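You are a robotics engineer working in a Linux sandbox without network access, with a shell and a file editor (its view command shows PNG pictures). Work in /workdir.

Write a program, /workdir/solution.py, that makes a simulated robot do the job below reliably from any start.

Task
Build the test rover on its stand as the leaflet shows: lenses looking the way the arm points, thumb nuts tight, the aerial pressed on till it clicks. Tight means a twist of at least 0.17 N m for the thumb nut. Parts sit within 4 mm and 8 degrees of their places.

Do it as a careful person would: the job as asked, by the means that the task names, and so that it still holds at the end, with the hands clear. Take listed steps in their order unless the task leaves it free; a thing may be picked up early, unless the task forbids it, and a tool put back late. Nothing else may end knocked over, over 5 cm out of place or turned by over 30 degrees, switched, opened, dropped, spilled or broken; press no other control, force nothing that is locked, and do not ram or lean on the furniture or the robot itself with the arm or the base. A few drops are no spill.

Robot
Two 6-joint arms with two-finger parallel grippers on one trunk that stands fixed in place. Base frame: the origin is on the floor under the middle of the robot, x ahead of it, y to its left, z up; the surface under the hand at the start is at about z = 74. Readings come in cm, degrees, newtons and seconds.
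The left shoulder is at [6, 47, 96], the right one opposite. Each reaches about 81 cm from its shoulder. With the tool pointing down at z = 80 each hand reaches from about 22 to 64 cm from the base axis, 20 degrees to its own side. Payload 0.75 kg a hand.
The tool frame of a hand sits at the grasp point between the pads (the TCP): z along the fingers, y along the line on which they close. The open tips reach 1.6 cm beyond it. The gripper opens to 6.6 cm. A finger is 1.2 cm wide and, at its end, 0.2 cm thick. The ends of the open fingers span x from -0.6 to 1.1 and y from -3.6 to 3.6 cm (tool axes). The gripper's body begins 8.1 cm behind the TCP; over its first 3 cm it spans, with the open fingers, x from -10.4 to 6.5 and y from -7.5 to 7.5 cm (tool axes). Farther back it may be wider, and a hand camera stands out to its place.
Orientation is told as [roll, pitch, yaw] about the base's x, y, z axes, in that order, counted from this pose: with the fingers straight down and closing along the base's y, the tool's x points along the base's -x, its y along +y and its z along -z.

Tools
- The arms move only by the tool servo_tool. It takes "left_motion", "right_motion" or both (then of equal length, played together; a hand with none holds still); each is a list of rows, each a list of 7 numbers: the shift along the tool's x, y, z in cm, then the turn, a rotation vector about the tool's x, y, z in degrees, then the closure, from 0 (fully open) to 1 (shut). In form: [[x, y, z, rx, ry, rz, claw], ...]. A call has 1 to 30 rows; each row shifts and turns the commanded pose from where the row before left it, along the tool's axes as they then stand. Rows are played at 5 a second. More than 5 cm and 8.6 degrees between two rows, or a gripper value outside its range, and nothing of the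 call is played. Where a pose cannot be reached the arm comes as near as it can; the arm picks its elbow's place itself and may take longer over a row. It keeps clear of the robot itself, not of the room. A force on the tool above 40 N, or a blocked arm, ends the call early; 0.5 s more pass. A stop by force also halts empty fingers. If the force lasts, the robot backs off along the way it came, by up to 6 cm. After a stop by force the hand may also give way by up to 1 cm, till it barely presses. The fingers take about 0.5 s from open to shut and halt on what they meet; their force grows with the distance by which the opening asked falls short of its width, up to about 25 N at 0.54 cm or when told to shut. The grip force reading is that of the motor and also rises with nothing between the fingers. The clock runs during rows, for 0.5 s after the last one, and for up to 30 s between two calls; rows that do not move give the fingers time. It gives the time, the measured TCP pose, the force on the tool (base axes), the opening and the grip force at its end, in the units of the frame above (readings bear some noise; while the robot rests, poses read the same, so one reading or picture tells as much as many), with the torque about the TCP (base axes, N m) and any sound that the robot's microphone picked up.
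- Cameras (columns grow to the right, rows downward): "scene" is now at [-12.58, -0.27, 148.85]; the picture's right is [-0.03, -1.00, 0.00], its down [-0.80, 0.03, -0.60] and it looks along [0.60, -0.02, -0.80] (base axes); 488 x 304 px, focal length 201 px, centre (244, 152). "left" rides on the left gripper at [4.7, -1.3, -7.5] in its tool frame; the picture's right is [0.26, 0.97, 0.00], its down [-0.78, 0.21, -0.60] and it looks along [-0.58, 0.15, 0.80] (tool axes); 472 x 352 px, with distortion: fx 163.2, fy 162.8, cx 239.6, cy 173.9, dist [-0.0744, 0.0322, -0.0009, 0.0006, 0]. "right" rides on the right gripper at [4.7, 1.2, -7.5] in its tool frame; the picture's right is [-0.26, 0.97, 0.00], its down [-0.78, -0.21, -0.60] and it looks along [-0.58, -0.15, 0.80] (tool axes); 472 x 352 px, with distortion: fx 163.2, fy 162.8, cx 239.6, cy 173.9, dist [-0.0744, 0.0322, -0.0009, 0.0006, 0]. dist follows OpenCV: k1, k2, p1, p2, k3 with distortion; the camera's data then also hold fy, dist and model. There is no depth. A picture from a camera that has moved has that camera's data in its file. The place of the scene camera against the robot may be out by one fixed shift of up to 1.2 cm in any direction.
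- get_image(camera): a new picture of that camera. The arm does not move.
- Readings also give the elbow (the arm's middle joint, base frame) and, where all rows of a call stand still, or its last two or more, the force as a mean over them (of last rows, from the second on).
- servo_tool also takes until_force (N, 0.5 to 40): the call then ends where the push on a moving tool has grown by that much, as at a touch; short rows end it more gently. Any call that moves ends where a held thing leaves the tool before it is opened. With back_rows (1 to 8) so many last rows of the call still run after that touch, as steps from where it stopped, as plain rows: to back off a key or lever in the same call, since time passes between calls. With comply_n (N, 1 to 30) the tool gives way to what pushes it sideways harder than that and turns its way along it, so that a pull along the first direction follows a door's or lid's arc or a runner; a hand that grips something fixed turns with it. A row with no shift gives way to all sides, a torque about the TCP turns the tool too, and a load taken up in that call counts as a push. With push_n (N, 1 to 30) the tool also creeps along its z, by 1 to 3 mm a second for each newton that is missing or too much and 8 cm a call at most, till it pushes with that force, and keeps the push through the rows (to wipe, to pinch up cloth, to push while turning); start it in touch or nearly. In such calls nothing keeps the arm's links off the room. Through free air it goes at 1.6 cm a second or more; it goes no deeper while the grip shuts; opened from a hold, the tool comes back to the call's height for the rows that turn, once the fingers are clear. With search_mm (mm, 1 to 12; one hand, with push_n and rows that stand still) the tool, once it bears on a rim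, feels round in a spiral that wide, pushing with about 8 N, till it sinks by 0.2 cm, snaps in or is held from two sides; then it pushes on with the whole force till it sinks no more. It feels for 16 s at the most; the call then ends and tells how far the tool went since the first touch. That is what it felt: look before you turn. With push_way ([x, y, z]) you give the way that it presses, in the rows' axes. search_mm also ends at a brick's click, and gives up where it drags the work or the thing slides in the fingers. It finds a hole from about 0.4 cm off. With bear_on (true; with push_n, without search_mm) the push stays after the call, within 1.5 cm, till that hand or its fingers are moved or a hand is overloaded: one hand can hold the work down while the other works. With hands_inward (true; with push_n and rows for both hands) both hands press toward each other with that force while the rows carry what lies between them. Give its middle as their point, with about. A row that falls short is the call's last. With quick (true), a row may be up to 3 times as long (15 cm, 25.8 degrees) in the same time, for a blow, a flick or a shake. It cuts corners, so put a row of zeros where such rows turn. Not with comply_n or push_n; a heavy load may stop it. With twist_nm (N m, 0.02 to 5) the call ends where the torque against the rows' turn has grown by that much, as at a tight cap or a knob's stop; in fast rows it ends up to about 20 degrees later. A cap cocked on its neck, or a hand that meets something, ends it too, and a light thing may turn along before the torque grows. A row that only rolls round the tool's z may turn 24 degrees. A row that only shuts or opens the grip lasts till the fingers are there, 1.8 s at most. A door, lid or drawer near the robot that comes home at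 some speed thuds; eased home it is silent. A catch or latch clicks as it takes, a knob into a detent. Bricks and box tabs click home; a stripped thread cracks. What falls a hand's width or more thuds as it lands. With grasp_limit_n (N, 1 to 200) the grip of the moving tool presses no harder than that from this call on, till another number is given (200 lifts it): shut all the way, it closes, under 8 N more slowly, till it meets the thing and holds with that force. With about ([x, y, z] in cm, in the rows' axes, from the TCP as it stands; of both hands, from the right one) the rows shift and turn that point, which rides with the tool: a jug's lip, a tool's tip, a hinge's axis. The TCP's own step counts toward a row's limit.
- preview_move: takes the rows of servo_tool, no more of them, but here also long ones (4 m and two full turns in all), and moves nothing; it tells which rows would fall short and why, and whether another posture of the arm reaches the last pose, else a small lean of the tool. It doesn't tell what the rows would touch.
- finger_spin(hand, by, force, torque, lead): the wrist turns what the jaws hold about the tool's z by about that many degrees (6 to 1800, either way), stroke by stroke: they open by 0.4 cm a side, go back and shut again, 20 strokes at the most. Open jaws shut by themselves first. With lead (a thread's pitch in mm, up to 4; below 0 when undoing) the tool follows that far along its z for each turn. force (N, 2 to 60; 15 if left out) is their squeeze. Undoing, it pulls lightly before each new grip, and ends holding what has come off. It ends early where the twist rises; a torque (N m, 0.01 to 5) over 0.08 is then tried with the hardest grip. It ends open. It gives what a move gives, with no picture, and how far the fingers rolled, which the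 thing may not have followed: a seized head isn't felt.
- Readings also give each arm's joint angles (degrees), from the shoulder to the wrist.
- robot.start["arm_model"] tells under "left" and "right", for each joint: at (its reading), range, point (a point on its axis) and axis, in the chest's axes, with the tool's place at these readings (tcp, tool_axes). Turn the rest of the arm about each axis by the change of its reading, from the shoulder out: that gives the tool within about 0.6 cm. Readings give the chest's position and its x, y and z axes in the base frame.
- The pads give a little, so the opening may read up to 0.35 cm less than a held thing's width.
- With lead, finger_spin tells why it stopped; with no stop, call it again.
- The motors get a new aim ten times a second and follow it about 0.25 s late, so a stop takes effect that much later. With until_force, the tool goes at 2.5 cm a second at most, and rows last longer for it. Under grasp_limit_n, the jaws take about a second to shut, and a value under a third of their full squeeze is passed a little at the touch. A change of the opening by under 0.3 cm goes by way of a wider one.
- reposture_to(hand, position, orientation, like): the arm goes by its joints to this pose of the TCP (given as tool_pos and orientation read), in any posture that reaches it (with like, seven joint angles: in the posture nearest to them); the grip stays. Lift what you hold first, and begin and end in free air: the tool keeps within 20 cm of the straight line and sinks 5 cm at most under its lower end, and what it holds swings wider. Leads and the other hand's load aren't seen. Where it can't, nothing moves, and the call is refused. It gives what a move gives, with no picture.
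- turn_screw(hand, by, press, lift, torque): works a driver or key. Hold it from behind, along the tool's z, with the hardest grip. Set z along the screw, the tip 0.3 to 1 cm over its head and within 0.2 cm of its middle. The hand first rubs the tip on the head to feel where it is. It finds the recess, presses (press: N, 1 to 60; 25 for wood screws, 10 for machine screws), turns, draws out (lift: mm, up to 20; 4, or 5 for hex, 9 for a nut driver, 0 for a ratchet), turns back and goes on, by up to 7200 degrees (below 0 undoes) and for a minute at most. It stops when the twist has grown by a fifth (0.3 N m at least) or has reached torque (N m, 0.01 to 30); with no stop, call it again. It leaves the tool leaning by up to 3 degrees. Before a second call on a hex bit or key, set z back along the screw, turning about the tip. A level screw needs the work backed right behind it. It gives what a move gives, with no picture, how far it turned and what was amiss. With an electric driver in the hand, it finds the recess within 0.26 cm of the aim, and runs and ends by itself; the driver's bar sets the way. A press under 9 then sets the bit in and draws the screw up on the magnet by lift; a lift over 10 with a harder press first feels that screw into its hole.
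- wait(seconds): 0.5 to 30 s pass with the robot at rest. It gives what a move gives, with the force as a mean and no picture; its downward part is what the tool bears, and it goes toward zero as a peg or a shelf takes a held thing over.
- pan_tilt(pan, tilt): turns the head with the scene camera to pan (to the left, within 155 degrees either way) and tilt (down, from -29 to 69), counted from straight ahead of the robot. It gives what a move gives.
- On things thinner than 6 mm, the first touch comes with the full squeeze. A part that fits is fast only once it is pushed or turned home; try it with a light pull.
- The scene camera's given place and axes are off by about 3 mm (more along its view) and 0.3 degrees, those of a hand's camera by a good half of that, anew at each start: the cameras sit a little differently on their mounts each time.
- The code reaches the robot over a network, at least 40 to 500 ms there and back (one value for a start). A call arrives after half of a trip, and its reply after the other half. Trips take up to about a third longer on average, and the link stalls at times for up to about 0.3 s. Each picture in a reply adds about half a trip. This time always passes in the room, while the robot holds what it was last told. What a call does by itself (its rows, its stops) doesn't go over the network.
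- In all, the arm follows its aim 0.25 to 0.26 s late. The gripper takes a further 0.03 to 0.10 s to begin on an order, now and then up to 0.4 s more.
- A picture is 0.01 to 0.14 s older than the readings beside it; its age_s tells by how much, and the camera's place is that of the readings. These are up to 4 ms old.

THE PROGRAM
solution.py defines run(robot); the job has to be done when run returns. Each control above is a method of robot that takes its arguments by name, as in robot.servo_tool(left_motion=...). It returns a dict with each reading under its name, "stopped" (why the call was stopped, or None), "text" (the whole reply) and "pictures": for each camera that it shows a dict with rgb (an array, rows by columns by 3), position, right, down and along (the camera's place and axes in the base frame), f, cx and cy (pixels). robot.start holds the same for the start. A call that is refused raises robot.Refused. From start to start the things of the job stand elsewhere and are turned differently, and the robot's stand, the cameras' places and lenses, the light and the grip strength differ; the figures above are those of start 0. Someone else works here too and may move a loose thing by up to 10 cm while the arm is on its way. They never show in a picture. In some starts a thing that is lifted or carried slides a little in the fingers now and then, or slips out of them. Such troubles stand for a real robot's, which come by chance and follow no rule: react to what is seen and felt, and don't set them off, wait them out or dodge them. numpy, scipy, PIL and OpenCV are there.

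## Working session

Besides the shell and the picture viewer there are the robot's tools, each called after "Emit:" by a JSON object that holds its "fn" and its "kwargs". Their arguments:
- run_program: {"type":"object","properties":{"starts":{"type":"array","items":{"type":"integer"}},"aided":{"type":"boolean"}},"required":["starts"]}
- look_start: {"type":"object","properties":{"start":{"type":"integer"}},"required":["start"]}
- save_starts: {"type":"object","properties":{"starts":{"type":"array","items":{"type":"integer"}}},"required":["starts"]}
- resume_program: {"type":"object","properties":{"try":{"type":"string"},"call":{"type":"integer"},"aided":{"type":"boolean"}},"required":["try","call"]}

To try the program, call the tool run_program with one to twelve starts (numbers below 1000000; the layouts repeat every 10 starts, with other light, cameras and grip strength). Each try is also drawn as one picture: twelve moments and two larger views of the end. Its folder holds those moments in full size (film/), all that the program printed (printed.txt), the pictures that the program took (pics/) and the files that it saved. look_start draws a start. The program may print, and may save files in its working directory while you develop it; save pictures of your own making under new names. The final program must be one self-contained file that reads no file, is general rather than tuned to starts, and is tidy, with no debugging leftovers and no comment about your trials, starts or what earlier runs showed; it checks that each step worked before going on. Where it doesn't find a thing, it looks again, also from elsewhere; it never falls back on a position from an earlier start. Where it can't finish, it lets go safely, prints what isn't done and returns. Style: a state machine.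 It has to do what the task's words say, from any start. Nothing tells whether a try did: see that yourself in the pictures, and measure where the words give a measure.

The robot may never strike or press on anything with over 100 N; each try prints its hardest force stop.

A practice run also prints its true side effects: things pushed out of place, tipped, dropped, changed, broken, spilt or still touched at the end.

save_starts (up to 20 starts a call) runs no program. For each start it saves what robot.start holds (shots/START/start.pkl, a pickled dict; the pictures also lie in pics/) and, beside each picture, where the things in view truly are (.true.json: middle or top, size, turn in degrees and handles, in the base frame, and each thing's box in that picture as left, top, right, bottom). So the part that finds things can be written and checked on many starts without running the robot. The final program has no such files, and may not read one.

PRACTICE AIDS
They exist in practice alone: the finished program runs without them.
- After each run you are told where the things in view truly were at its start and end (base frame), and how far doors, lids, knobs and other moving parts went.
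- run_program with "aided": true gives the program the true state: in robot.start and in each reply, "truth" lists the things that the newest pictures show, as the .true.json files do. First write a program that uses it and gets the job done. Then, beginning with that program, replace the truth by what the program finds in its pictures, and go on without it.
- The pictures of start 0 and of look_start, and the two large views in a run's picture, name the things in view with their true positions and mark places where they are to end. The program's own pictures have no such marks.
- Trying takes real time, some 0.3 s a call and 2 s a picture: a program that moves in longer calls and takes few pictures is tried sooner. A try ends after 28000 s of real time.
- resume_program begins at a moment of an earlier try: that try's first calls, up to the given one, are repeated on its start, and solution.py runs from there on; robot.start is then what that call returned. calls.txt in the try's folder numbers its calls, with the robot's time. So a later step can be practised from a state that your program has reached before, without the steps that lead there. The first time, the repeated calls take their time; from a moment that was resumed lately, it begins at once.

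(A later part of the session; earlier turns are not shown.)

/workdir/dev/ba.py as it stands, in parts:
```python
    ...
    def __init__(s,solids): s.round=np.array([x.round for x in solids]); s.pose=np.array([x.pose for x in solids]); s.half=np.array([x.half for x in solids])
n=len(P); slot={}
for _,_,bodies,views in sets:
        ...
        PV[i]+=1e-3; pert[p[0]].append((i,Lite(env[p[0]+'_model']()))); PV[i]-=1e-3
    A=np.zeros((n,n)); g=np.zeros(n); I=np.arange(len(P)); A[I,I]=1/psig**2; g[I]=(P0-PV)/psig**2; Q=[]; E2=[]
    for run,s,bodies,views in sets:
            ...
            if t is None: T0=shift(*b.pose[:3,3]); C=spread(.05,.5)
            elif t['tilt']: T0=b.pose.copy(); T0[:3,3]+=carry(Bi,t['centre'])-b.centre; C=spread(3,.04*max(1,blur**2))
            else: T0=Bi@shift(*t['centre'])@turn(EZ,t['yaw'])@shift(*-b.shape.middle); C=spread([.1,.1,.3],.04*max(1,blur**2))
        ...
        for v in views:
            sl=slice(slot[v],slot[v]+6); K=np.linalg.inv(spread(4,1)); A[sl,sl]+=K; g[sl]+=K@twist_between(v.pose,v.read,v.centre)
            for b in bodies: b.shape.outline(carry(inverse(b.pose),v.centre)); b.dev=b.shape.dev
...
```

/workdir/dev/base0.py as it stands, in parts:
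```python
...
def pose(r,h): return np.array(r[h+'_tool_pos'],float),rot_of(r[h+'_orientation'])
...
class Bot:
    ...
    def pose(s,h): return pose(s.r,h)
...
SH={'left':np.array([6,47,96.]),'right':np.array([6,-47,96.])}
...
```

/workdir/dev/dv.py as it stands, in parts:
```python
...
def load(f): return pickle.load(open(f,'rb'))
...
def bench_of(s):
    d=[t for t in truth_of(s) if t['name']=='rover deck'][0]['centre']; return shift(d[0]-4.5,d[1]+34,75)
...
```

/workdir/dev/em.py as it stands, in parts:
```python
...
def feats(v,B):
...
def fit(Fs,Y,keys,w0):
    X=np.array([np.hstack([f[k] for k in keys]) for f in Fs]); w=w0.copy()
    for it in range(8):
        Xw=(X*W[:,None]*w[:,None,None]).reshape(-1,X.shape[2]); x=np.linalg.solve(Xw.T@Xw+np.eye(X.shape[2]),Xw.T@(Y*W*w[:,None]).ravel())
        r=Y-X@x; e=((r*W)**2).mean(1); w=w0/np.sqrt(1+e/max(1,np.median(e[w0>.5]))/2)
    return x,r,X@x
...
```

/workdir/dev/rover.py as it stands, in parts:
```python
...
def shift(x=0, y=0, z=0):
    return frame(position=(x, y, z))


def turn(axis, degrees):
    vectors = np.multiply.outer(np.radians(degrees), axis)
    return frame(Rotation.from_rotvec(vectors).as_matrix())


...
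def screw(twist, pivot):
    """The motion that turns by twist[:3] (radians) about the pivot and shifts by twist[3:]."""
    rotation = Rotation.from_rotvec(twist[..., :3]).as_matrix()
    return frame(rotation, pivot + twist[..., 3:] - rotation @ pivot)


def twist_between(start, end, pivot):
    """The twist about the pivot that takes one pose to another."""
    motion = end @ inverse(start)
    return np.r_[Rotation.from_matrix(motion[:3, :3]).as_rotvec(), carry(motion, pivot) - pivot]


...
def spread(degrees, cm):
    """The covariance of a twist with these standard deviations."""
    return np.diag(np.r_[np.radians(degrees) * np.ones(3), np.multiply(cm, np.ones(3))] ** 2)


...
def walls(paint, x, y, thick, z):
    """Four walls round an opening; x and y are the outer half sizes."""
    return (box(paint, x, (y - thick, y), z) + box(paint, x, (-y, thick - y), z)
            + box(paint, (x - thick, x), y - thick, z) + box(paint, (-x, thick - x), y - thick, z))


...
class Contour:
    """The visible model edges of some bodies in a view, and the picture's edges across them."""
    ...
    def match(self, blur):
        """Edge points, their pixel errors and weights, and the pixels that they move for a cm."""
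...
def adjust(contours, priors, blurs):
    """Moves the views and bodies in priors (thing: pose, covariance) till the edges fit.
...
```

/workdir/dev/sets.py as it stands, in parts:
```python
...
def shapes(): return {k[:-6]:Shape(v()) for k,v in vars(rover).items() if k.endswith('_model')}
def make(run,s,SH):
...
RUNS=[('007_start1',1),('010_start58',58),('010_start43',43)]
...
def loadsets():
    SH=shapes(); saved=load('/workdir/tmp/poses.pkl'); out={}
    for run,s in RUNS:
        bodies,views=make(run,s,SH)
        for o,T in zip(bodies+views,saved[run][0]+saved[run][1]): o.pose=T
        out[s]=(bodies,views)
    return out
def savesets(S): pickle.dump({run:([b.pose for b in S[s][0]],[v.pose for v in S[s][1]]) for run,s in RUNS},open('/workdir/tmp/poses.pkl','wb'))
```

```bash
cd /workdir; cat > src/30_models.py <<'E'

# ---------------------------------------------------------------- models of the bench and the parts

def table_model():
    return (box(TABLE, (-26.5, 53), (-50.5, 53.5), (-4, -1))
            + box(BROWN, (-22, 12), 46, (-1, -1 / 10)) + box(MAT, (-22.0, 12.0), (-46.0, 46.0), (-1 / 10, 0)))


def stand_model():
    top = 4.3
    guide = (box(YELLOW, 0.95, (0, 0.3), (top - 0.3, top + 0.4))
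             + put(shift(0, 0, top + 0.4) @ turn(EX, -25.0), box(YELLOW, 0.95, (0, 0.2), (0, 0.8))))
    solids = box(YELLOW, 4.7, 11.0, (0, 0.95)) + box(YELLOW, 5.65, 9.4, (top - 0.3, top))
    for half_turn, side in itertools.product((0, 180), (-1, 1)):
        solids += put(turn(EZ, half_turn) @ shift(side * 3.3, 10.1),
                      guide + box(YELLOW, 0.9, (-1, 0), (top - 0.3, top)))
        solids += put(turn(EZ, half_turn + 90) @ shift(side * 3.9, 5.1), guide)
    for side in (-1, 1):
        solids += at(0, side * 6.0, rod(METAL, 1.2, (1, top - 1 / 10)))
    return solids


def rack_model():
    top = 8.1
    solids = box(BLACK, 1.6, 10.2, (6.0, top))
    for side in (-1, 1):
        solids += at(0, side * 4.4, box(BLACK, 1.1, 1.0, (0, 7)))
        solids += at(side * 4.6, 0, box(BLACK, 1.0, 9.7, (0, 0.45)))
    return at(4, 32, solids)


def holders_model():
    solids = (at(-17, 16, walls(BLACK, 0.9, 0.9, 0.3, (0, 1.4)))
              + at(-17.0, 8.0, box(BLACK, 0.4, 0.4, (0, 1.0)))
              + at(-17.0, -1.0, rod(BLACK, 0.8, (0, 1.2)))
              + at(-17.0, -8.0, rod(RED, 0.8, (0, 0.6)))
              + at(-17.0, -14.0, walls(BLACK, 0.85, 0.85, 0.3, (0, 3.2))))
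    slot = at(-5.7, 0, walls(BLACK, 0.7, 1.55, 0.3, (0, 1.5)))
    return solids + at(0, -49 / 2, slot) + at(0, -39, slot)


def chassis_model():
    rim, floor = 4.3, 0.3
    solids = walls(WHITE, 10.0, 5.0, 0.3, (0, rim)) + box(WHITE, 49 / 5, 24 / 5, (0, floor))
    solids += at(-4.0, 0, walls(BLUE, 3.45, 2.15, 0.25, (floor, 0.95)))
    solids += at(3.8, 0, walls(GREEN, 2.95, 2.45, 0.25, (floor, 0.95)))
    solids += at(10.53, 0, walls(ORANGE, 0.82, 0.82, 0.3, (1.65, 3.7)))
    for side in (-1, 1):
        solids += at(side * 8.6, 0, rod(METAL, 0.45, (floor, 4.3)) + rod(METAL, 0.3, (4, 6.3)))
        for place in (-1, 0, 1):
            solids += at(place * 7.8, side * 5.53, walls(METAL, 0.83, 0.83, 0.3, (1.65, 3.7)))
    return solids


def leg_model():
    hub = shift(0, 0, -4.9) @ turn(EX, 90)
    return (box(METAL, 0.47, 0.47, (-1.9, 0)) + box(METAL, 0.7, (-7 / 2, 0.47), (0, 0.42))
            + at(0, -3.9, rod(GOLD, 1.08, (-0.85, 1.85))) + box(METAL, 0.6, (-2.25, -1.85), (-5.4, 0))
            + put(hub, rod(BLACK, 2.92, (2.55, 5.25)) + rod(METAL, 0.4, (2, 3))))


def battery_model():
    band = 1.2
    return (box(BLUE, (-3.1, -band), 1.8, (0, 3.0)) + box(BLUE, (band, 3.1), 1.8, (0, 3.0))
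            + box(BLACK, band, 1.8, (0, 3.0)))


def computer_model():
    solids = box(GREEN, 2.6, 2.1, (0, 2.4))
    for fin in range(-7, 8, 2):
        solids += at(fin * 0.32, 0, box(GREEN, 0.12, 1.9, (2, 3.0)))
    return solids


def arm_model():
    return (box(ORANGE, 0.47, 0.47, (-1.9, 0)) + box(ORANGE, 0.6, (-2, 0.45), (0, 0.55))
            + at(0, -2.1, rod(ORANGE, 0.9, (-0.57, 2.27))) + box(ORANGE, 0.42, (-6, -2), (0.84, 1.83))
            + at(0, -6.05, rod(BLACK, 0.87, (-0.5, 2.15)) + rod(METAL, 0.25, (-2.6, 0))))


def deck_model():
    top = 0.3
    solids = (box(METAL, 10.0, 6.3, (0, top)) + box(GOLD, 1.3, 1.1, (top, 2.55))
              + at(-4.5, 3.0, rod(WHITE, 0.8, (top, 1.5)) + rod(BLACK, 0.45, (top, 1.56)))
              + at(-4.5, -3.4, rod(RED, 0.4, (top, 1.1)))
              + at(5.0, -3.0, walls(WHITE, 0.93, 0.93, 0.3, (top, 1.7))))
    for side in (-1, 1):
        solids += at(0, side * 5.2, walls(BLUE, 1.55, 0.7, 0.3, (top, 1.6)))
        solids += at(side * 8.6, 0, rod(BLACK, 0.38, (1 / 10, top + 1 / 100)))
    return solids


def nut_model():
    return rod(BLACK, 1.0, (0, 1.2))


def wing_model():
    return (box(WHITE, 6 / 5, 3 / 10, (-7 / 5, 0)) + box(WHITE, 1.5, 1.1, (0, 1.6))
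            + box(NAVY, 5.95, (-6.9, -1.1), (0.3, 0.55)))


def mast_model():
    return (box(WHITE, 0.55, 0.55, (0, 17 / 10)) + rod(WHITE, 0.9, (1.6, 1.95))
            + rod(WHITE, 0.7, (17 / 10, 10)) + rod(GOLD, 0.9, (9.8, 10.4))
            + box(METAL, 0.42, 0.42, (10, 11.6)))


def whip_model():
    shoulder = 1.5
    return (rod(RED, 0.8, (0, shoulder)) + rod(RED, 0.8, (shoulder, 2.0), 0.25)
            + rod(RED, 0.2, (1, 7.4)))


def dish_model():
    rim = 4.6
    return (rod(METAL, 0.45, (0, 2)) + rod(GOLD, 0.7, (1.4, 39 / 10))
            + rod(GOLD, 0.7, (3.7, rim), 2.5) + rod(METAL, 0.28, (9 / 2, 4.7)))


def head_model():
    solids = box(WHITE, 1.4, 2.7, (1.3, 3.4)) + walls(WHITE, 0.8, 0.8, 0.3, (0, 3 / 2))
    for side in (-1, 1):
        solids += put(shift(0, side * 1.7, 2.35) @ turn(EY, 90), rod(BLACK, 0.75, (1, 2.2)))
    return solids

E
cd dev; cat > reinit.py <<'E'
from em import *
S=loadsets(); SH=shapes(); pri={}
for run,s in RUNS:
    bodies,views=S[s]
    if len(sys.argv)>1:
        for b,f in zip(bodies,make(run,s,SH)[0]):
            if getattr(f,'alts',None) is None: b.pose=f.pose
            else: b.pose[:3,3]+=f.centre-b.centre
    for h in('left','right'):
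        vs=[v for v in views if v.cam==h]; Fs=[feats(v,bench_of(s)) for v in vs]
        def q(v): c=Contour(v,bodies,[],4); c.match(.8); return c.support[c.contrast>.5].mean()
        for v in vs: v.q=q(v)
        for rep in range(3):
            Y=np.array([twist_between(v.read,v.pose,v.read[:3,3]) for v in vs])
            x,r,pred=fit(Fs,Y,'off toolt baset baser grav'.split(),np.array([1. if v.q>min(.5,np.median([u.q for u in vs])) else .03 for v in vs]))
            for v,p in zip(vs,pred):
                T0=screw(p,v.read[:3,3])@v.read; old=(v.q,v.pose); v.pose=T0; pri[s,v.name]=T0
                for reach,bl in((12,(5,4,3,3,2)),(6,(2,1.5,1.5,1,1))):
                    c=Contour(v,bodies,[],reach); adjust([c],{v:(T0,spread(.6,.2))},bl)
                v.q=q(v)
                if old[0]>v.q+.04: v.q,v.pose=old
        print(s,h,np.mean([v.q for v in vs]).round(2),min(v.q for v in vs).round(2),'%.2f %.2f'%(np.median(np.degrees(norm(r[:,:3],axis=1))),np.median(norm(r[:,3:],axis=1))),x)
savesets(S); pickle.dump(pri,open('/workdir/tmp/pri.pkl','wb'))
E
python3 - <<'E'
s=open('ba.py').read()
s=s.replace("A[I,I]=1/psig**2; g[I]=(P0-PV)/psig**2;","ps=np.where(abs(P0)<.65,.001 if blur>.9 else .02,psig); A[I,I]=1/ps**2; g[I]=(P0-PV)/ps**2;")
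s=s.replace("K=np.linalg.inv(spread(4,1)); A[sl,sl]+=K; g[sl]+=K@twist_between(v.pose,v.read,v.centre)","K=np.linalg.inv(spread(.5,.15) if v.cam!='scene' else spread(.5,1)); A[sl,sl]+=K; g[sl]+=K@twist_between(v.pose,PRI.get((s,v.name),v.read),v.centre)")
s=s.replace("n=len(P); slot={}","PRI=load('/workdir/tmp/pri.pkl'); n=len(P); slot={}").replace(".04*max(1,blur**2)",".025")
open('ba.py','w').write(s)
E
python3 reinit.py 1;  python3 ba.py 2 1.5 1.2 1; python3 reinit.py; python3 ba.py 1.2 1 1 .8 .7 .6 .6; grep -v '^$' ../src/30_models.py
```

```text
1 left 0.57 0.53 0.22 0.05 [-0.27 -0.19  0.1   0.84 -0.21 -0.46 -0.7   0.12 -0.85 -0.45  0.08 -0.65  0.09  0.09  0.09  0.    0.   -0.05 -0.46 -0.14 -0.04]
1 right 0.56 0.43 0.36 0.13 [-0.56  0.1  -0.03  2.02  0.44 -0.48  0.09 -0.03 -0.36  1.1  -1.11 -0.08  0.58  0.19 -0.19  0.   -0.05  0.04  0.51 -0.01  0.07]
58 left 0.57 0.45 0.51 0.16 [ 0.12 -0.27  0.19 -0.47 -0.32 -1.37 -0.32  0.08 -0.61 -0.91 -0.54 -1.18  0.4   0.29 -0.04  0.    0.01 -0.28 -0.7  -0.16  0.17]
58 right 0.57 0.49 0.42 0.13 [-0.15  0.1  -0.2   0.51 -0.26  0.14 -0.21  0.44  0.27 -0.42 -0.17 -0.24  0.22  0.08 -0.05  0.   -0.08  0.31 -0.04 -0.76  0.21]
43 left 0.55 0.49 0.35 0.10 [-0.04 -0.05  0.06 -0.29  0.69  1.19  0.41  0.49 -1.96  1.   -0.89 -0.83  0.44 -0.06  0.01  0.   -0.   -0.13 -0.81 -0.3   0.18]
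43 right 0.58 0.51 0.46 0.13 [-0.06  0.14  0.11  0.36  0.45  0.37 -0.19  0.34 -0.95  1.17 -0.25  0.13  0.39 -0.04 -0.02  0.    0.   -0.18  0.32  0.03  0.09]
2.0 q 0.710 min 0.62 rms 0.78 step 0.029
1.5 q 0.684 min 0.58 rms 0.64 step 0.014
1.2 q 0.664 min 0.54 rms 0.56 step 0.008
1.0 q 0.646 min 0.50 rms 0.51 step 0.006
unsure [('stand', 28.19), ('nut', 1.0), ('nut', 1.2), ('dish', 0.7), ('dish', 3.66)]
poor [(58, '025', 0.5)]
1 left 0.58 0.55 0.20 0.06 [-0.29  0.19 -0.1   0.85 -0.17 -0.44 -0.67 -0.16 -0.74 -0.68  0.32  0.03 -0.09 -0.29  0.1   0.   -0.03  0.01  0.04  0.26 -0.06]
1 right 0.63 0.53 0.23 0.12 [-0.56 -0.03  0.09  2.02  0.48 -0.48  0.21 -0.08 -0.45  1.06 -1.09 -0.31  0.45  0.24 -0.19  0.   -0.   -0.15  0.09 -0.03  0.02]
58 left 0.62 0.53 0.27 0.06 [ 0.08 -0.04 -0.   -0.47 -0.42 -1.4  -0.45  0.05 -0.17 -0.89 -0.6  -0.09  0.18  0.12 -0.03  0.    0.   -0.04 -0.1  -0.05  0.18]
58 right 0.64 0.55 0.25 0.08 [-0.15 -0.1   0.01  0.5  -0.12  0.16 -0.22  0.47  0.05 -0.28 -0.17 -0.42  0.09  0.3  -0.05  0.   -0.   -0.05 -0.4  -0.5  -0.21]
43 left 0.6 0.55 0.20 0.06 [-0.02 -0.06  0.09 -0.3   0.6   1.22  0.36  0.37 -1.39  1.42 -0.84 -0.08  0.25 -0.05  0.01  0.    0.01 -0.01 -0.21 -0.25  0.08]
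43 right 0.62 0.53 0.39 0.10 [-0.06 -0.11  0.22  0.38  0.48  0.35 -0.12  0.41 -1.04  1.32 -0.23 -0.19  0.22  0.24 -0.02  0.    0.05 -0.29 -0.14 -0.08  0.25]
1.2 q 0.670 min 0.58 rms 0.54 step 0.005
1.0 q 0.650 min 0.56 rms 0.50 step 0.004
1.0 q 0.652 min 0.56 rms 0.50 step 0.003
0.8 q 0.625 min 0.53 rms 0.46 step 0.015
0.7 q 0.611 min 0.50 rms 0.43 step 0.006
0.6 q 0.592 min 0.45 rms 0.40 step 0.006
0.6 q 0.592 min 0.45 rms 0.39 step 0.004
unsure [('stand', 31.93), ('nut', 1.0), ('nut', 1.2), ('dish', 0.7), ('dish', 3.66)]
poor [(1, '011', 0.47), (43, '033', 0.45)]
# ---------------------------------------------------------------- models of the bench and the parts
def table_model():
    return (box(TABLE, (-26.48, 53), (-50.06, 53.28), (-4, -1))
            + box(BROWN, (-22, 12), 46, (-1, -1 / 10)) + box(MAT, (-21.96, 11.96), (-46.44, 45.46), (-1 / 10, 0)))
def stand_model():
    top = 4.30
    guide = (box(YELLOW, 0.95, (0, 0.29), (top - 0.30, top + 0.39))
             + put(shift(0, 0, top + 0.36) @ turn(EX, -31.93), box(YELLOW, 0.91, (0, 0.14), (0, 0.88))))
    solids = box(YELLOW, 4.87, 10.53, (0, 0.92)) + box(YELLOW, 5.87, 9.37, (top - 0.23, top))
    for half_turn, side in itertools.product((0, 180), (-1, 1)):
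        solids += put(turn(EZ, half_turn) @ shift(side * 3.39, 10.12),
                      guide + box(YELLOW, 0.95, (-1, 0), (top - 0.30, top)))
        solids += put(turn(EZ, half_turn + 90) @ shift(side * 3.88, 5.22), guide)
    for side in (-1, 1):
        solids += at(0, side * 5.95, rod(METAL, 1.30, (1, top - 1 / 10)))
    return solids
def rack_model():
    top = 8.12
    solids = box(BLACK, 1.58, 9.95, (5.99, top))
    for side in (-1, 1):
        solids += at(0, side * 3.98, box(BLACK, 1.15, 1.16, (0, 7)))
        solids += at(side * 4.68, 0, box(BLACK, 1.10, 9.46, (0, 0.41)))
    return at(4, 32, solids)
def holders_model():
    solids = (at(-17, 16, walls(BLACK, 0.93, 0.93, 0.32, (0, 1.50)))
              + at(-16.97, 8.02, box(BLACK, 0.40, 0.41, (0, 0.95)))
              + at(-16.97, -1.00, rod(BLACK, 0.78, (0, 1.18)))
              + at(-16.97, -7.99, rod(RED, 0.76, (0, 0.59)))
              + at(-16.96, -14.00, walls(BLACK, 0.83, 0.83, 0.30, (0, 3.14))))
    slot = at(-5.57, 0, walls(BLACK, 0.92, 1.53, 0.30, (0, 1.67)))
    return solids + at(0, -49 / 2, slot) + at(0, -39, slot)
def chassis_model():
    rim, floor = 4.27, 0.23
    solids = walls(WHITE, 10.01, 5.01, 0.34, (0, rim)) + box(WHITE, 49 / 5, 24 / 5, (0, floor))
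    solids += at(-4.00, 0, walls(BLUE, 3.45, 2.15, 0.29, (floor, 0.92)))
    solids += at(3.80, 0, walls(GREEN, 2.95, 2.45, 0.29, (floor, 0.92)))
    solids += at(10.54, 0, walls(ORANGE, 0.81, 0.83, 0.31, (1.60, 3.67)))
    for side in (-1, 1):
        solids += at(side * 8.59, 0, rod(METAL, 0.49, (floor, 4.22)) + rod(METAL, 0.28, (4, 6.06)))
        for place in (-1, 0, 1):
            solids += at(place * 7.79, side * 5.53, walls(METAL, 0.83, 0.83, 0.32, (1.61, 3.67)))
    return solids
def leg_model():
    hub = shift(0, 0, -4.82) @ turn(EX, 90)
    return (box(METAL, 0.49, 0.49, (-1.99, 0)) + box(METAL, 0.71, (-7 / 2, 0.44), (0, 0.46))
            + at(0, -3.90, rod(GOLD, 1.07, (-0.82, 1.87))) + box(METAL, 0.61, (-2.23, -1.85), (-5.36, 0))
            + put(hub, rod(BLACK, 2.91, (2.54, 5.24)) + rod(METAL, 0.37, (2, 3))))
def battery_model():
    band = 1.18
    return (box(BLUE, (-3.09, -band), 1.79, (0, 2.86)) + box(BLUE, (band, 3.08), 1.79, (0, 2.85))
            + box(BLACK, band, 1.80, (0, 2.87)))
def computer_model():
    solids = box(GREEN, 2.58, 2.08, (0, 2.24))
    for fin in range(-7, 8, 2):
        solids += at(fin * 0.31, 0, box(GREEN, 0.12, 1.89, (2, 2.85)))
    return solids
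def arm_model():
    return (box(ORANGE, 0.47, 0.49, (-1.90, 0)) + box(ORANGE, 0.66, (-2, 0.42), (0, 0.55))
            + at(0, -2.11, rod(ORANGE, 0.89, (-0.59, 2.24))) + box(ORANGE, 0.41, (-6, -2), (0.81, 1.79))
            + at(0, -6.00, rod(BLACK, 0.87, (-0.52, 2.09)) + rod(METAL, 0.18, (-2.59, 0))))
def deck_model():
    top = 0.09
    solids = (box(METAL, 10.02, 6.30, (0, top)) + box(GOLD, 1.33, 1.14, (top, 2.24))
              + at(-4.51, 3.04, rod(WHITE, 0.78, (top, 1.41)) + rod(BLACK, 0.44, (top, 1.47)))
              + at(-4.52, -3.39, rod(RED, 0.38, (top, 0.86)))
              + at(4.84, -2.99, walls(WHITE, 0.81, 0.95, 0.29, (top, 1.69))))
    for side in (-1, 1):
        solids += at(0, side * 5.01, walls(BLUE, 1.52, 0.62, 0.29, (top, 1.46)))
        solids += at(side * 8.60, 0, rod(BLACK, 0.35, (1 / 10, top + 1 / 100)))
    return solids
def nut_model():
    return rod(BLACK, 1.00, (0, 1.20))
def wing_model():
    return (box(WHITE, 6 / 5, 3 / 10, (-7 / 5, 0)) + box(WHITE, 1.49, 1.04, (0, 1.51))
            + box(NAVY, 6.01, (-6.94, -1.29), (0.29, 0.43)))
def mast_model():
    return (box(WHITE, 0.57, 0.59, (0, 17 / 10)) + rod(WHITE, 0.91, (1.98, 1.98))
            + rod(WHITE, 0.71, (17 / 10, 10)) + rod(GOLD, 0.89, (9.82, 10.40))
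            + box(METAL, 0.43, 0.43, (10, 11.59)))
def whip_model():
    shoulder = 1.65
    return (rod(RED, 0.78, (0, shoulder)) + rod(RED, 0.80, (shoulder, 2.22), 0.26)
            + rod(RED, 0.21, (1, 7.45)))
def dish_model():
    rim = 4.62
    return (rod(METAL, 0.41, (0, 2)) + rod(GOLD, 0.67, (1.51, 39 / 10))
            + rod(GOLD, 0.70, (3.66, rim), 2.49) + rod(METAL, 0.30, (9 / 2, 4.70)))
def head_model():
    solids = box(WHITE, 1.39, 2.69, (1.27, 3.25)) + walls(WHITE, 0.91, 0.86, 0.30, (0, 3 / 2))
    for side in (-1, 1):
        solids += put(shift(0, side * 1.70, 2.27) @ turn(EY, 90), rod(BLACK, 0.73, (1, 2.19)))
    return solids
```

```bash
cd /workdir; ls; wc -l src/* dev/*; cat src/10_geometry.py src/20_shapes.py
```

```text
dev
pics
runs
shots
solution.py
src
start0
tmp
     84 src/10_geometry.py
    179 src/20_shapes.py
    125 src/30_models.py
    175 src/40_vision.py
      0 dev/__pycache__
     69 dev/ba.py
    132 dev/base0.py
      3 dev/build.py
     36 dev/dv.py
     36 dev/em.py
     33 dev/geo.py
     10 dev/mont.py
     23 dev/reinit.py
    563 dev/rover.py
     50 dev/sets.py
      6 dev/up.py
   1524 total
"""Builds the test rover on its stand.

Every thing on the bench is described by boxes and rods. Pictures are matched against these
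models, which places the cameras and the parts in the frame of the bench (origin on the mat under
the middle of the stand). A state machine takes the leaflet's steps in their order: it finds the
part, plans grips and regrips, picks, fits and checks it. Lengths are in cm, angles in degrees.
"""
import os

os.environ.setdefault("OPENBLAS_NUM_THREADS", "1")

import itertools
from collections import namedtuple

import cv2
import numpy as np
from scipy.spatial.transform import Rotation

cv2.setNumThreads(1)

# ---------------------------------------------------------------- geometry

EX, EY, EZ = np.eye(3)
norm = np.linalg.norm


def unit(v):
    v = np.asarray(v, float)
    return v / np.maximum(norm(v, axis=-1, keepdims=True), 1e-12)


def frame(rotation=np.eye(3), position=(0, 0, 0)):
    """A 4 x 4 pose, or a stack of them."""
    rotation, position = np.asarray(rotation, float), np.asarray(position, float)
    pose = np.zeros(np.broadcast_shapes(rotation.shape[:-2], position.shape[:-1]) + (4, 4))
    pose[..., :3, :3], pose[..., :3, 3], pose[..., 3, 3] = rotation, position, 1
    return pose


def shift(x=0, y=0, z=0):
    return frame(position=(x, y, z))


def turn(axis, degrees):
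    vectors = np.multiply.outer(np.radians(degrees), axis)
    return frame(Rotation.from_rotvec(vectors).as_matrix())


def inverse(pose):
    back = np.swapaxes(pose[..., :3, :3], -1, -2)
    return frame(back, -(back @ pose[..., :3, 3:])[..., 0])


def carry(pose, points):
    """Points moved by a pose; a stack of poses gives a stack of point sets."""
    moved = np.asarray(points) @ np.swapaxes(pose[..., :3, :3], -1, -2)
    return moved + (pose[..., None, :3, 3] if np.ndim(points) > 1 else pose[..., :3, 3])


def screw(twist, pivot):
    """The motion that turns by twist[:3] (radians) about the pivot and shifts by twist[3:]."""
    rotation = Rotation.from_rotvec(twist[..., :3]).as_matrix()
    return frame(rotation, pivot + twist[..., 3:] - rotation @ pivot)


def twist_between(start, end, pivot):
    """The twist about the pivot that takes one pose to another."""
    motion = end @ inverse(start)
    return np.r_[Rotation.from_matrix(motion[:3, :3]).as_rotvec(), carry(motion, pivot) - pivot]


def angle_between(a, b):
    trace = (a[..., :3, :3] * b[..., :3, :3]).sum((-1, -2))
    return np.degrees(np.arccos(np.clip((trace - 1) / 2, -1, 1)))


def skew(v):
    return np.array([[0, -v[2], v[1]], [v[2], 0, -v[0]], [-v[1], v[0], 0.]])


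def spread(degrees, cm):
    """The covariance of a twist with these standard deviations."""
    return np.diag(np.r_[np.radians(degrees) * np.ones(3), np.multiply(cm, np.ones(3))] ** 2)


# ---------------------------------------------------------------- solids

(UNKNOWN, MAT, TABLE, WHITE, METAL, BLACK, GOLD, YELLOW, ORANGE, RED, GREEN, BLUE, NAVY,
 BROWN) = range(14)

# A box has its half sizes in `half`; a rod has its lower radius, upper radius and half length.
Solid = namedtuple("Solid", "round paint pose half")


def box(paint, x, y, z):
    """A box from ranges along x, y and z; a single number stands for a range about zero."""
    low, high = np.array([r if np.ndim(r) else (-r, r) for r in (x, y, z)], float).T
    return [Solid(False, paint, shift(*(low + high) / 2), abs(high - low) / 2)]


def rod(paint, radius, z, top=None):
    half = np.array([radius, radius if top is None else top, (z[1] - z[0]) / 2])
    return [Solid(True, paint, shift(z=(z[0] + z[1]) / 2), half)]


def walls(paint, x, y, thick, z):
    """Four walls round an opening; x and y are the outer half sizes."""
    return (box(paint, x, (y - thick, y), z) + box(paint, x, (-y, thick - y), z)
            + box(paint, (x - thick, x), y - thick, z) + box(paint, (-x, thick - x), y - thick, z))


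def put(pose, solids):
    return [s._replace(pose=pose @ s.pose) for s in solids]


def at(x, y, solids):
    return put(shift(x, y), solids)


class Shape:
    """A rigid set of solids, with points sampled along its edges and over its faces."""

    def __init__(self, solids, step=0.25):
        self.round = np.array([s.round for s in solids])
        self.paint = np.array([s.paint for s in solids])
        self.pose = np.array([s.pose for s in solids])
        self.half = np.array([s.half for s in solids])
        self.extent = self.half.copy()
        self.extent[self.round, :2] = self.half[self.round, :2].max(1, keepdims=True)
        self._sample_edges(step)
        self.low, self.high = self.edges.min(0), self.edges.max(0)
        self.middle = (self.low + self.high) / 2
        self.radius = norm(self.edges - self.middle, axis=1).max()

    def points(self, index, spots):
        """Places of spots that are given in their solids' own measure, from -1 to 1."""
        scale = self.half[index].copy()
        radius = (scale[:, 0] * (1 - spots[:, 2]) + scale[:, 1] * (1 + spots[:, 2])) / 2
        scale[:, :2] = np.where(self.round[index, None], radius[:, None], scale[:, :2])
        return self.directions(index, spots * scale) + self.pose[index, :3, 3]

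    def directions(self, index, vectors):
        return np.einsum("nij,nj->ni", self.pose[index, :3, :3], vectors)

    def distances(self, points):
        """Signed distances from each solid to each point."""
        local = carry(inverse(self.pose), points)
        gap = abs(local) - self.half[:, None]
        rods, half = local[self.round], self.half[self.round, None]
        up = np.clip(rods[..., 2] / half[..., 2], -1, 1)
        radius = (half[..., 0] * (1 - up) + half[..., 1] * (1 + up)) / 2
        slant = np.hypot(1, (half[..., 1] - half[..., 0]) / (2 * half[..., 2]))
        gap[self.round, :, 0] = (np.hypot(rods[..., 0], rods[..., 1]) - radius) / slant
        gap[self.round, :, 1] = -np.inf
        gap[self.round, :, 0] = np.maximum(
            gap[self.round, :, 0], np.hypot(rods[..., 0], rods[..., 1]) - half[..., :2].max(-1))
        return norm(np.maximum(gap, 0), axis=-1) + np.minimum(gap.max(-1), 0)

    def paint_at(self, points):
        distances = self.distances(points)
        return np.where(distances.min(0) < 0, self.paint[distances.argmin(0)], UNKNOWN)

    def _sample_edges(self, step):
        found = []
        for i, half in enumerate(self.half):
            if self.round[i]:
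                for end, radius in ((-1, half[0]), (1, half[1])):
                    around = np.linspace(0, 2 * np.pi, max(8, int(6.3 * radius / step)), False)
                    out = np.c_[np.cos(around), np.sin(around), 0 * around]
                    found.append((i, out + end * EZ, np.cross(EZ, out), out, end * EZ))
                continue
            for axis, a, b in itertools.product(range(3), (-1, 1), (-1, 1)):
                along, first, second = np.roll(np.eye(3), -axis, 0)
                count = int(2 * half[axis] / max(step, half[axis] / 50) + 0.3)
                spots = np.outer((2 * np.arange(count) + 1 - count) / max(count, 1), along)
                found.append((i, spots + a * first + b * second, along, a * first, b * second))
        index = np.concatenate([np.full(len(f[1]), f[0]) for f in found])
        line = np.concatenate([np.full(len(f[1]), n) for n, f in enumerate(found)])
        spots, along, first, second = (
            np.vstack([np.broadcast_to(f[k], f[1].shape) for f in found]) for k in range(1, 5))
        points = self.points(index, spots)
        along, first, second = (self.directions(index, v) for v in (along, first, second))
        beside = [self.paint_at(points + 0.004 * v)
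                  for v in (first - second, second - first, first + second)]
        flush = ((beside[0] == self.paint[index]) & (beside[1] == UNKNOWN)
                 | (beside[1] == self.paint[index]) & (beside[0] == UNKNOWN))
        keep = np.where(beside[2] == UNKNOWN, ~flush,
                        (beside[0] == UNKNOWN) | (beside[1] == UNKNOWN))
        self.edges, self.tangents, self.lines = points[keep], along[keep], line[keep]
        self.edge_solids, self.edge_spots = index[keep], spots[keep]
        counts = np.where(self.round, 2 * self.half[:, 2] / step + 0.3, 0).astype(int)
        self.flank_solids = np.repeat(np.arange(len(counts)), counts)
        self.flank_heights = np.concatenate([(2 * np.arange(n) + 1 - n) / max(n, 1) for n in counts])

    def outline(self, eye):
        """Edge points, with the flanks of the rods as seen from the eye: places, tangents, lines."""
        index = np.tile(self.flank_solids, 2)
        side = np.repeat([-1, 1], len(self.flank_solids))
        local, half = carry(inverse(self.pose), eye)[index], self.half[index]
        slope = (half[:, 1] - half[:, 0]) / (2 * half[:, 2])
        ratio = (half[:, :2].mean(1) + slope * local[:, 2]) / (norm(local[:, :2], axis=1) + 1e-9)
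        around = np.arctan2(local[:, 1], local[:, 0]) + side * np.arccos(np.clip(ratio, -1, 1))
        spots = np.c_[np.cos(around), np.sin(around), np.tile(self.flank_heights, 2)]
        along = self.directions(index, unit(np.c_[spots[:, :2] * slope[:, None], 0 * slope + 1]))
        seen = abs(ratio) < 1
        self.dev = np.r_[self.edge_solids, index[seen]], np.vstack([self.edge_spots, spots[seen]])  # DEV
        return (np.vstack([self.edges, self.points(index, spots)[seen]]),
                np.vstack([self.tangents, along[seen]]),
                np.r_[self.lines, (-2 * index - 1 - (side > 0))[seen]])


class Body:
    """A shape at a pose in the bench's frame."""

    def __init__(self, name, shape, pose):
        self.name, self.shape, self.pose = name, shape, pose

    @property
    def centre(self):
        return carry(self.pose, self.shape.middle)


class Scene:
    """The solids of some bodies, ready for casting rays from one eye."""

    def __init__(self, bodies, eye):
        def gather(field):
            return np.concatenate([getattr(b.shape, field) for b in bodies])

        poses = np.concatenate([b.pose @ b.shape.pose for b in bodies])
        self.round, self.half, self.extent = gather("round"), gather("half"), gather("extent")
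        self.paint = np.r_[gather("paint"), UNKNOWN]
        self.owner = np.r_[np.repeat(range(len(bodies)), [len(b.shape.half) for b in bodies]), -1]
        self.axes, self.eye = poses[:, :3, :3], carry(inverse(poses), eye)
        towards = poses[:, :3, 3] - eye
        room = (towards ** 2).sum(1) - (self.extent ** 2).sum(1)
        self.towards = towards.astype(np.float32)
        self.cone = np.where(room > 0, np.sqrt(abs(room)) - 1e-3, -np.inf).astype(np.float32)

    def cast(self, rays):
        """For unit rays: how far they go, and the solid that they meet (-1 for none)."""
        ray, solid = np.nonzero(rays.astype(np.float32) @ self.towards.T > self.cone)
        way = np.einsum("ni,nij->jn", rays[ray], self.axes[solid]) + 1e-12
        eye, extent = self.eye[solid].T, self.extent[solid].T
        middle, width = -eye / way, extent / abs(way)
        enter, leave = (middle - width).max(0), (middle + width).min(0)
        rods = np.flatnonzero(self.round[solid] & (enter < leave))
        (ex, ey, ez), (wx, wy, wz), half = eye[:, rods], way[:, rods], self.half[solid[rods]].T
        slope = (half[1] - half[0]) / (2 * half[2])
        radius, growth = (half[0] + half[1]) / 2 + slope * ez, slope * wz
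        a = wx * wx + wy * wy - growth * growth
        b = ex * wx + ey * wy - radius * growth
        c = ex * ex + ey * ey - radius * radius
        first, root = enter[rods], b * b - a * c
        flank = (-b - np.sqrt(abs(root))) / a
        flank = np.where((root > 0) & (flank > first), flank, np.inf)
        enter[rods] = np.where((a * first + 2 * b) * first + c < 0, first, flank)
        hits = np.flatnonzero((enter < leave) & (enter > 0))
        hits = hits[np.argsort(-enter[hits])]
        depth, met = np.full(len(rays), np.inf), np.full(len(rays), -1)
        depth[ray[hits]], met[ray[hits]] = enter[hits], solid[hits]
        return depth, met
wc: dev/__pycache__: Is a directory
```

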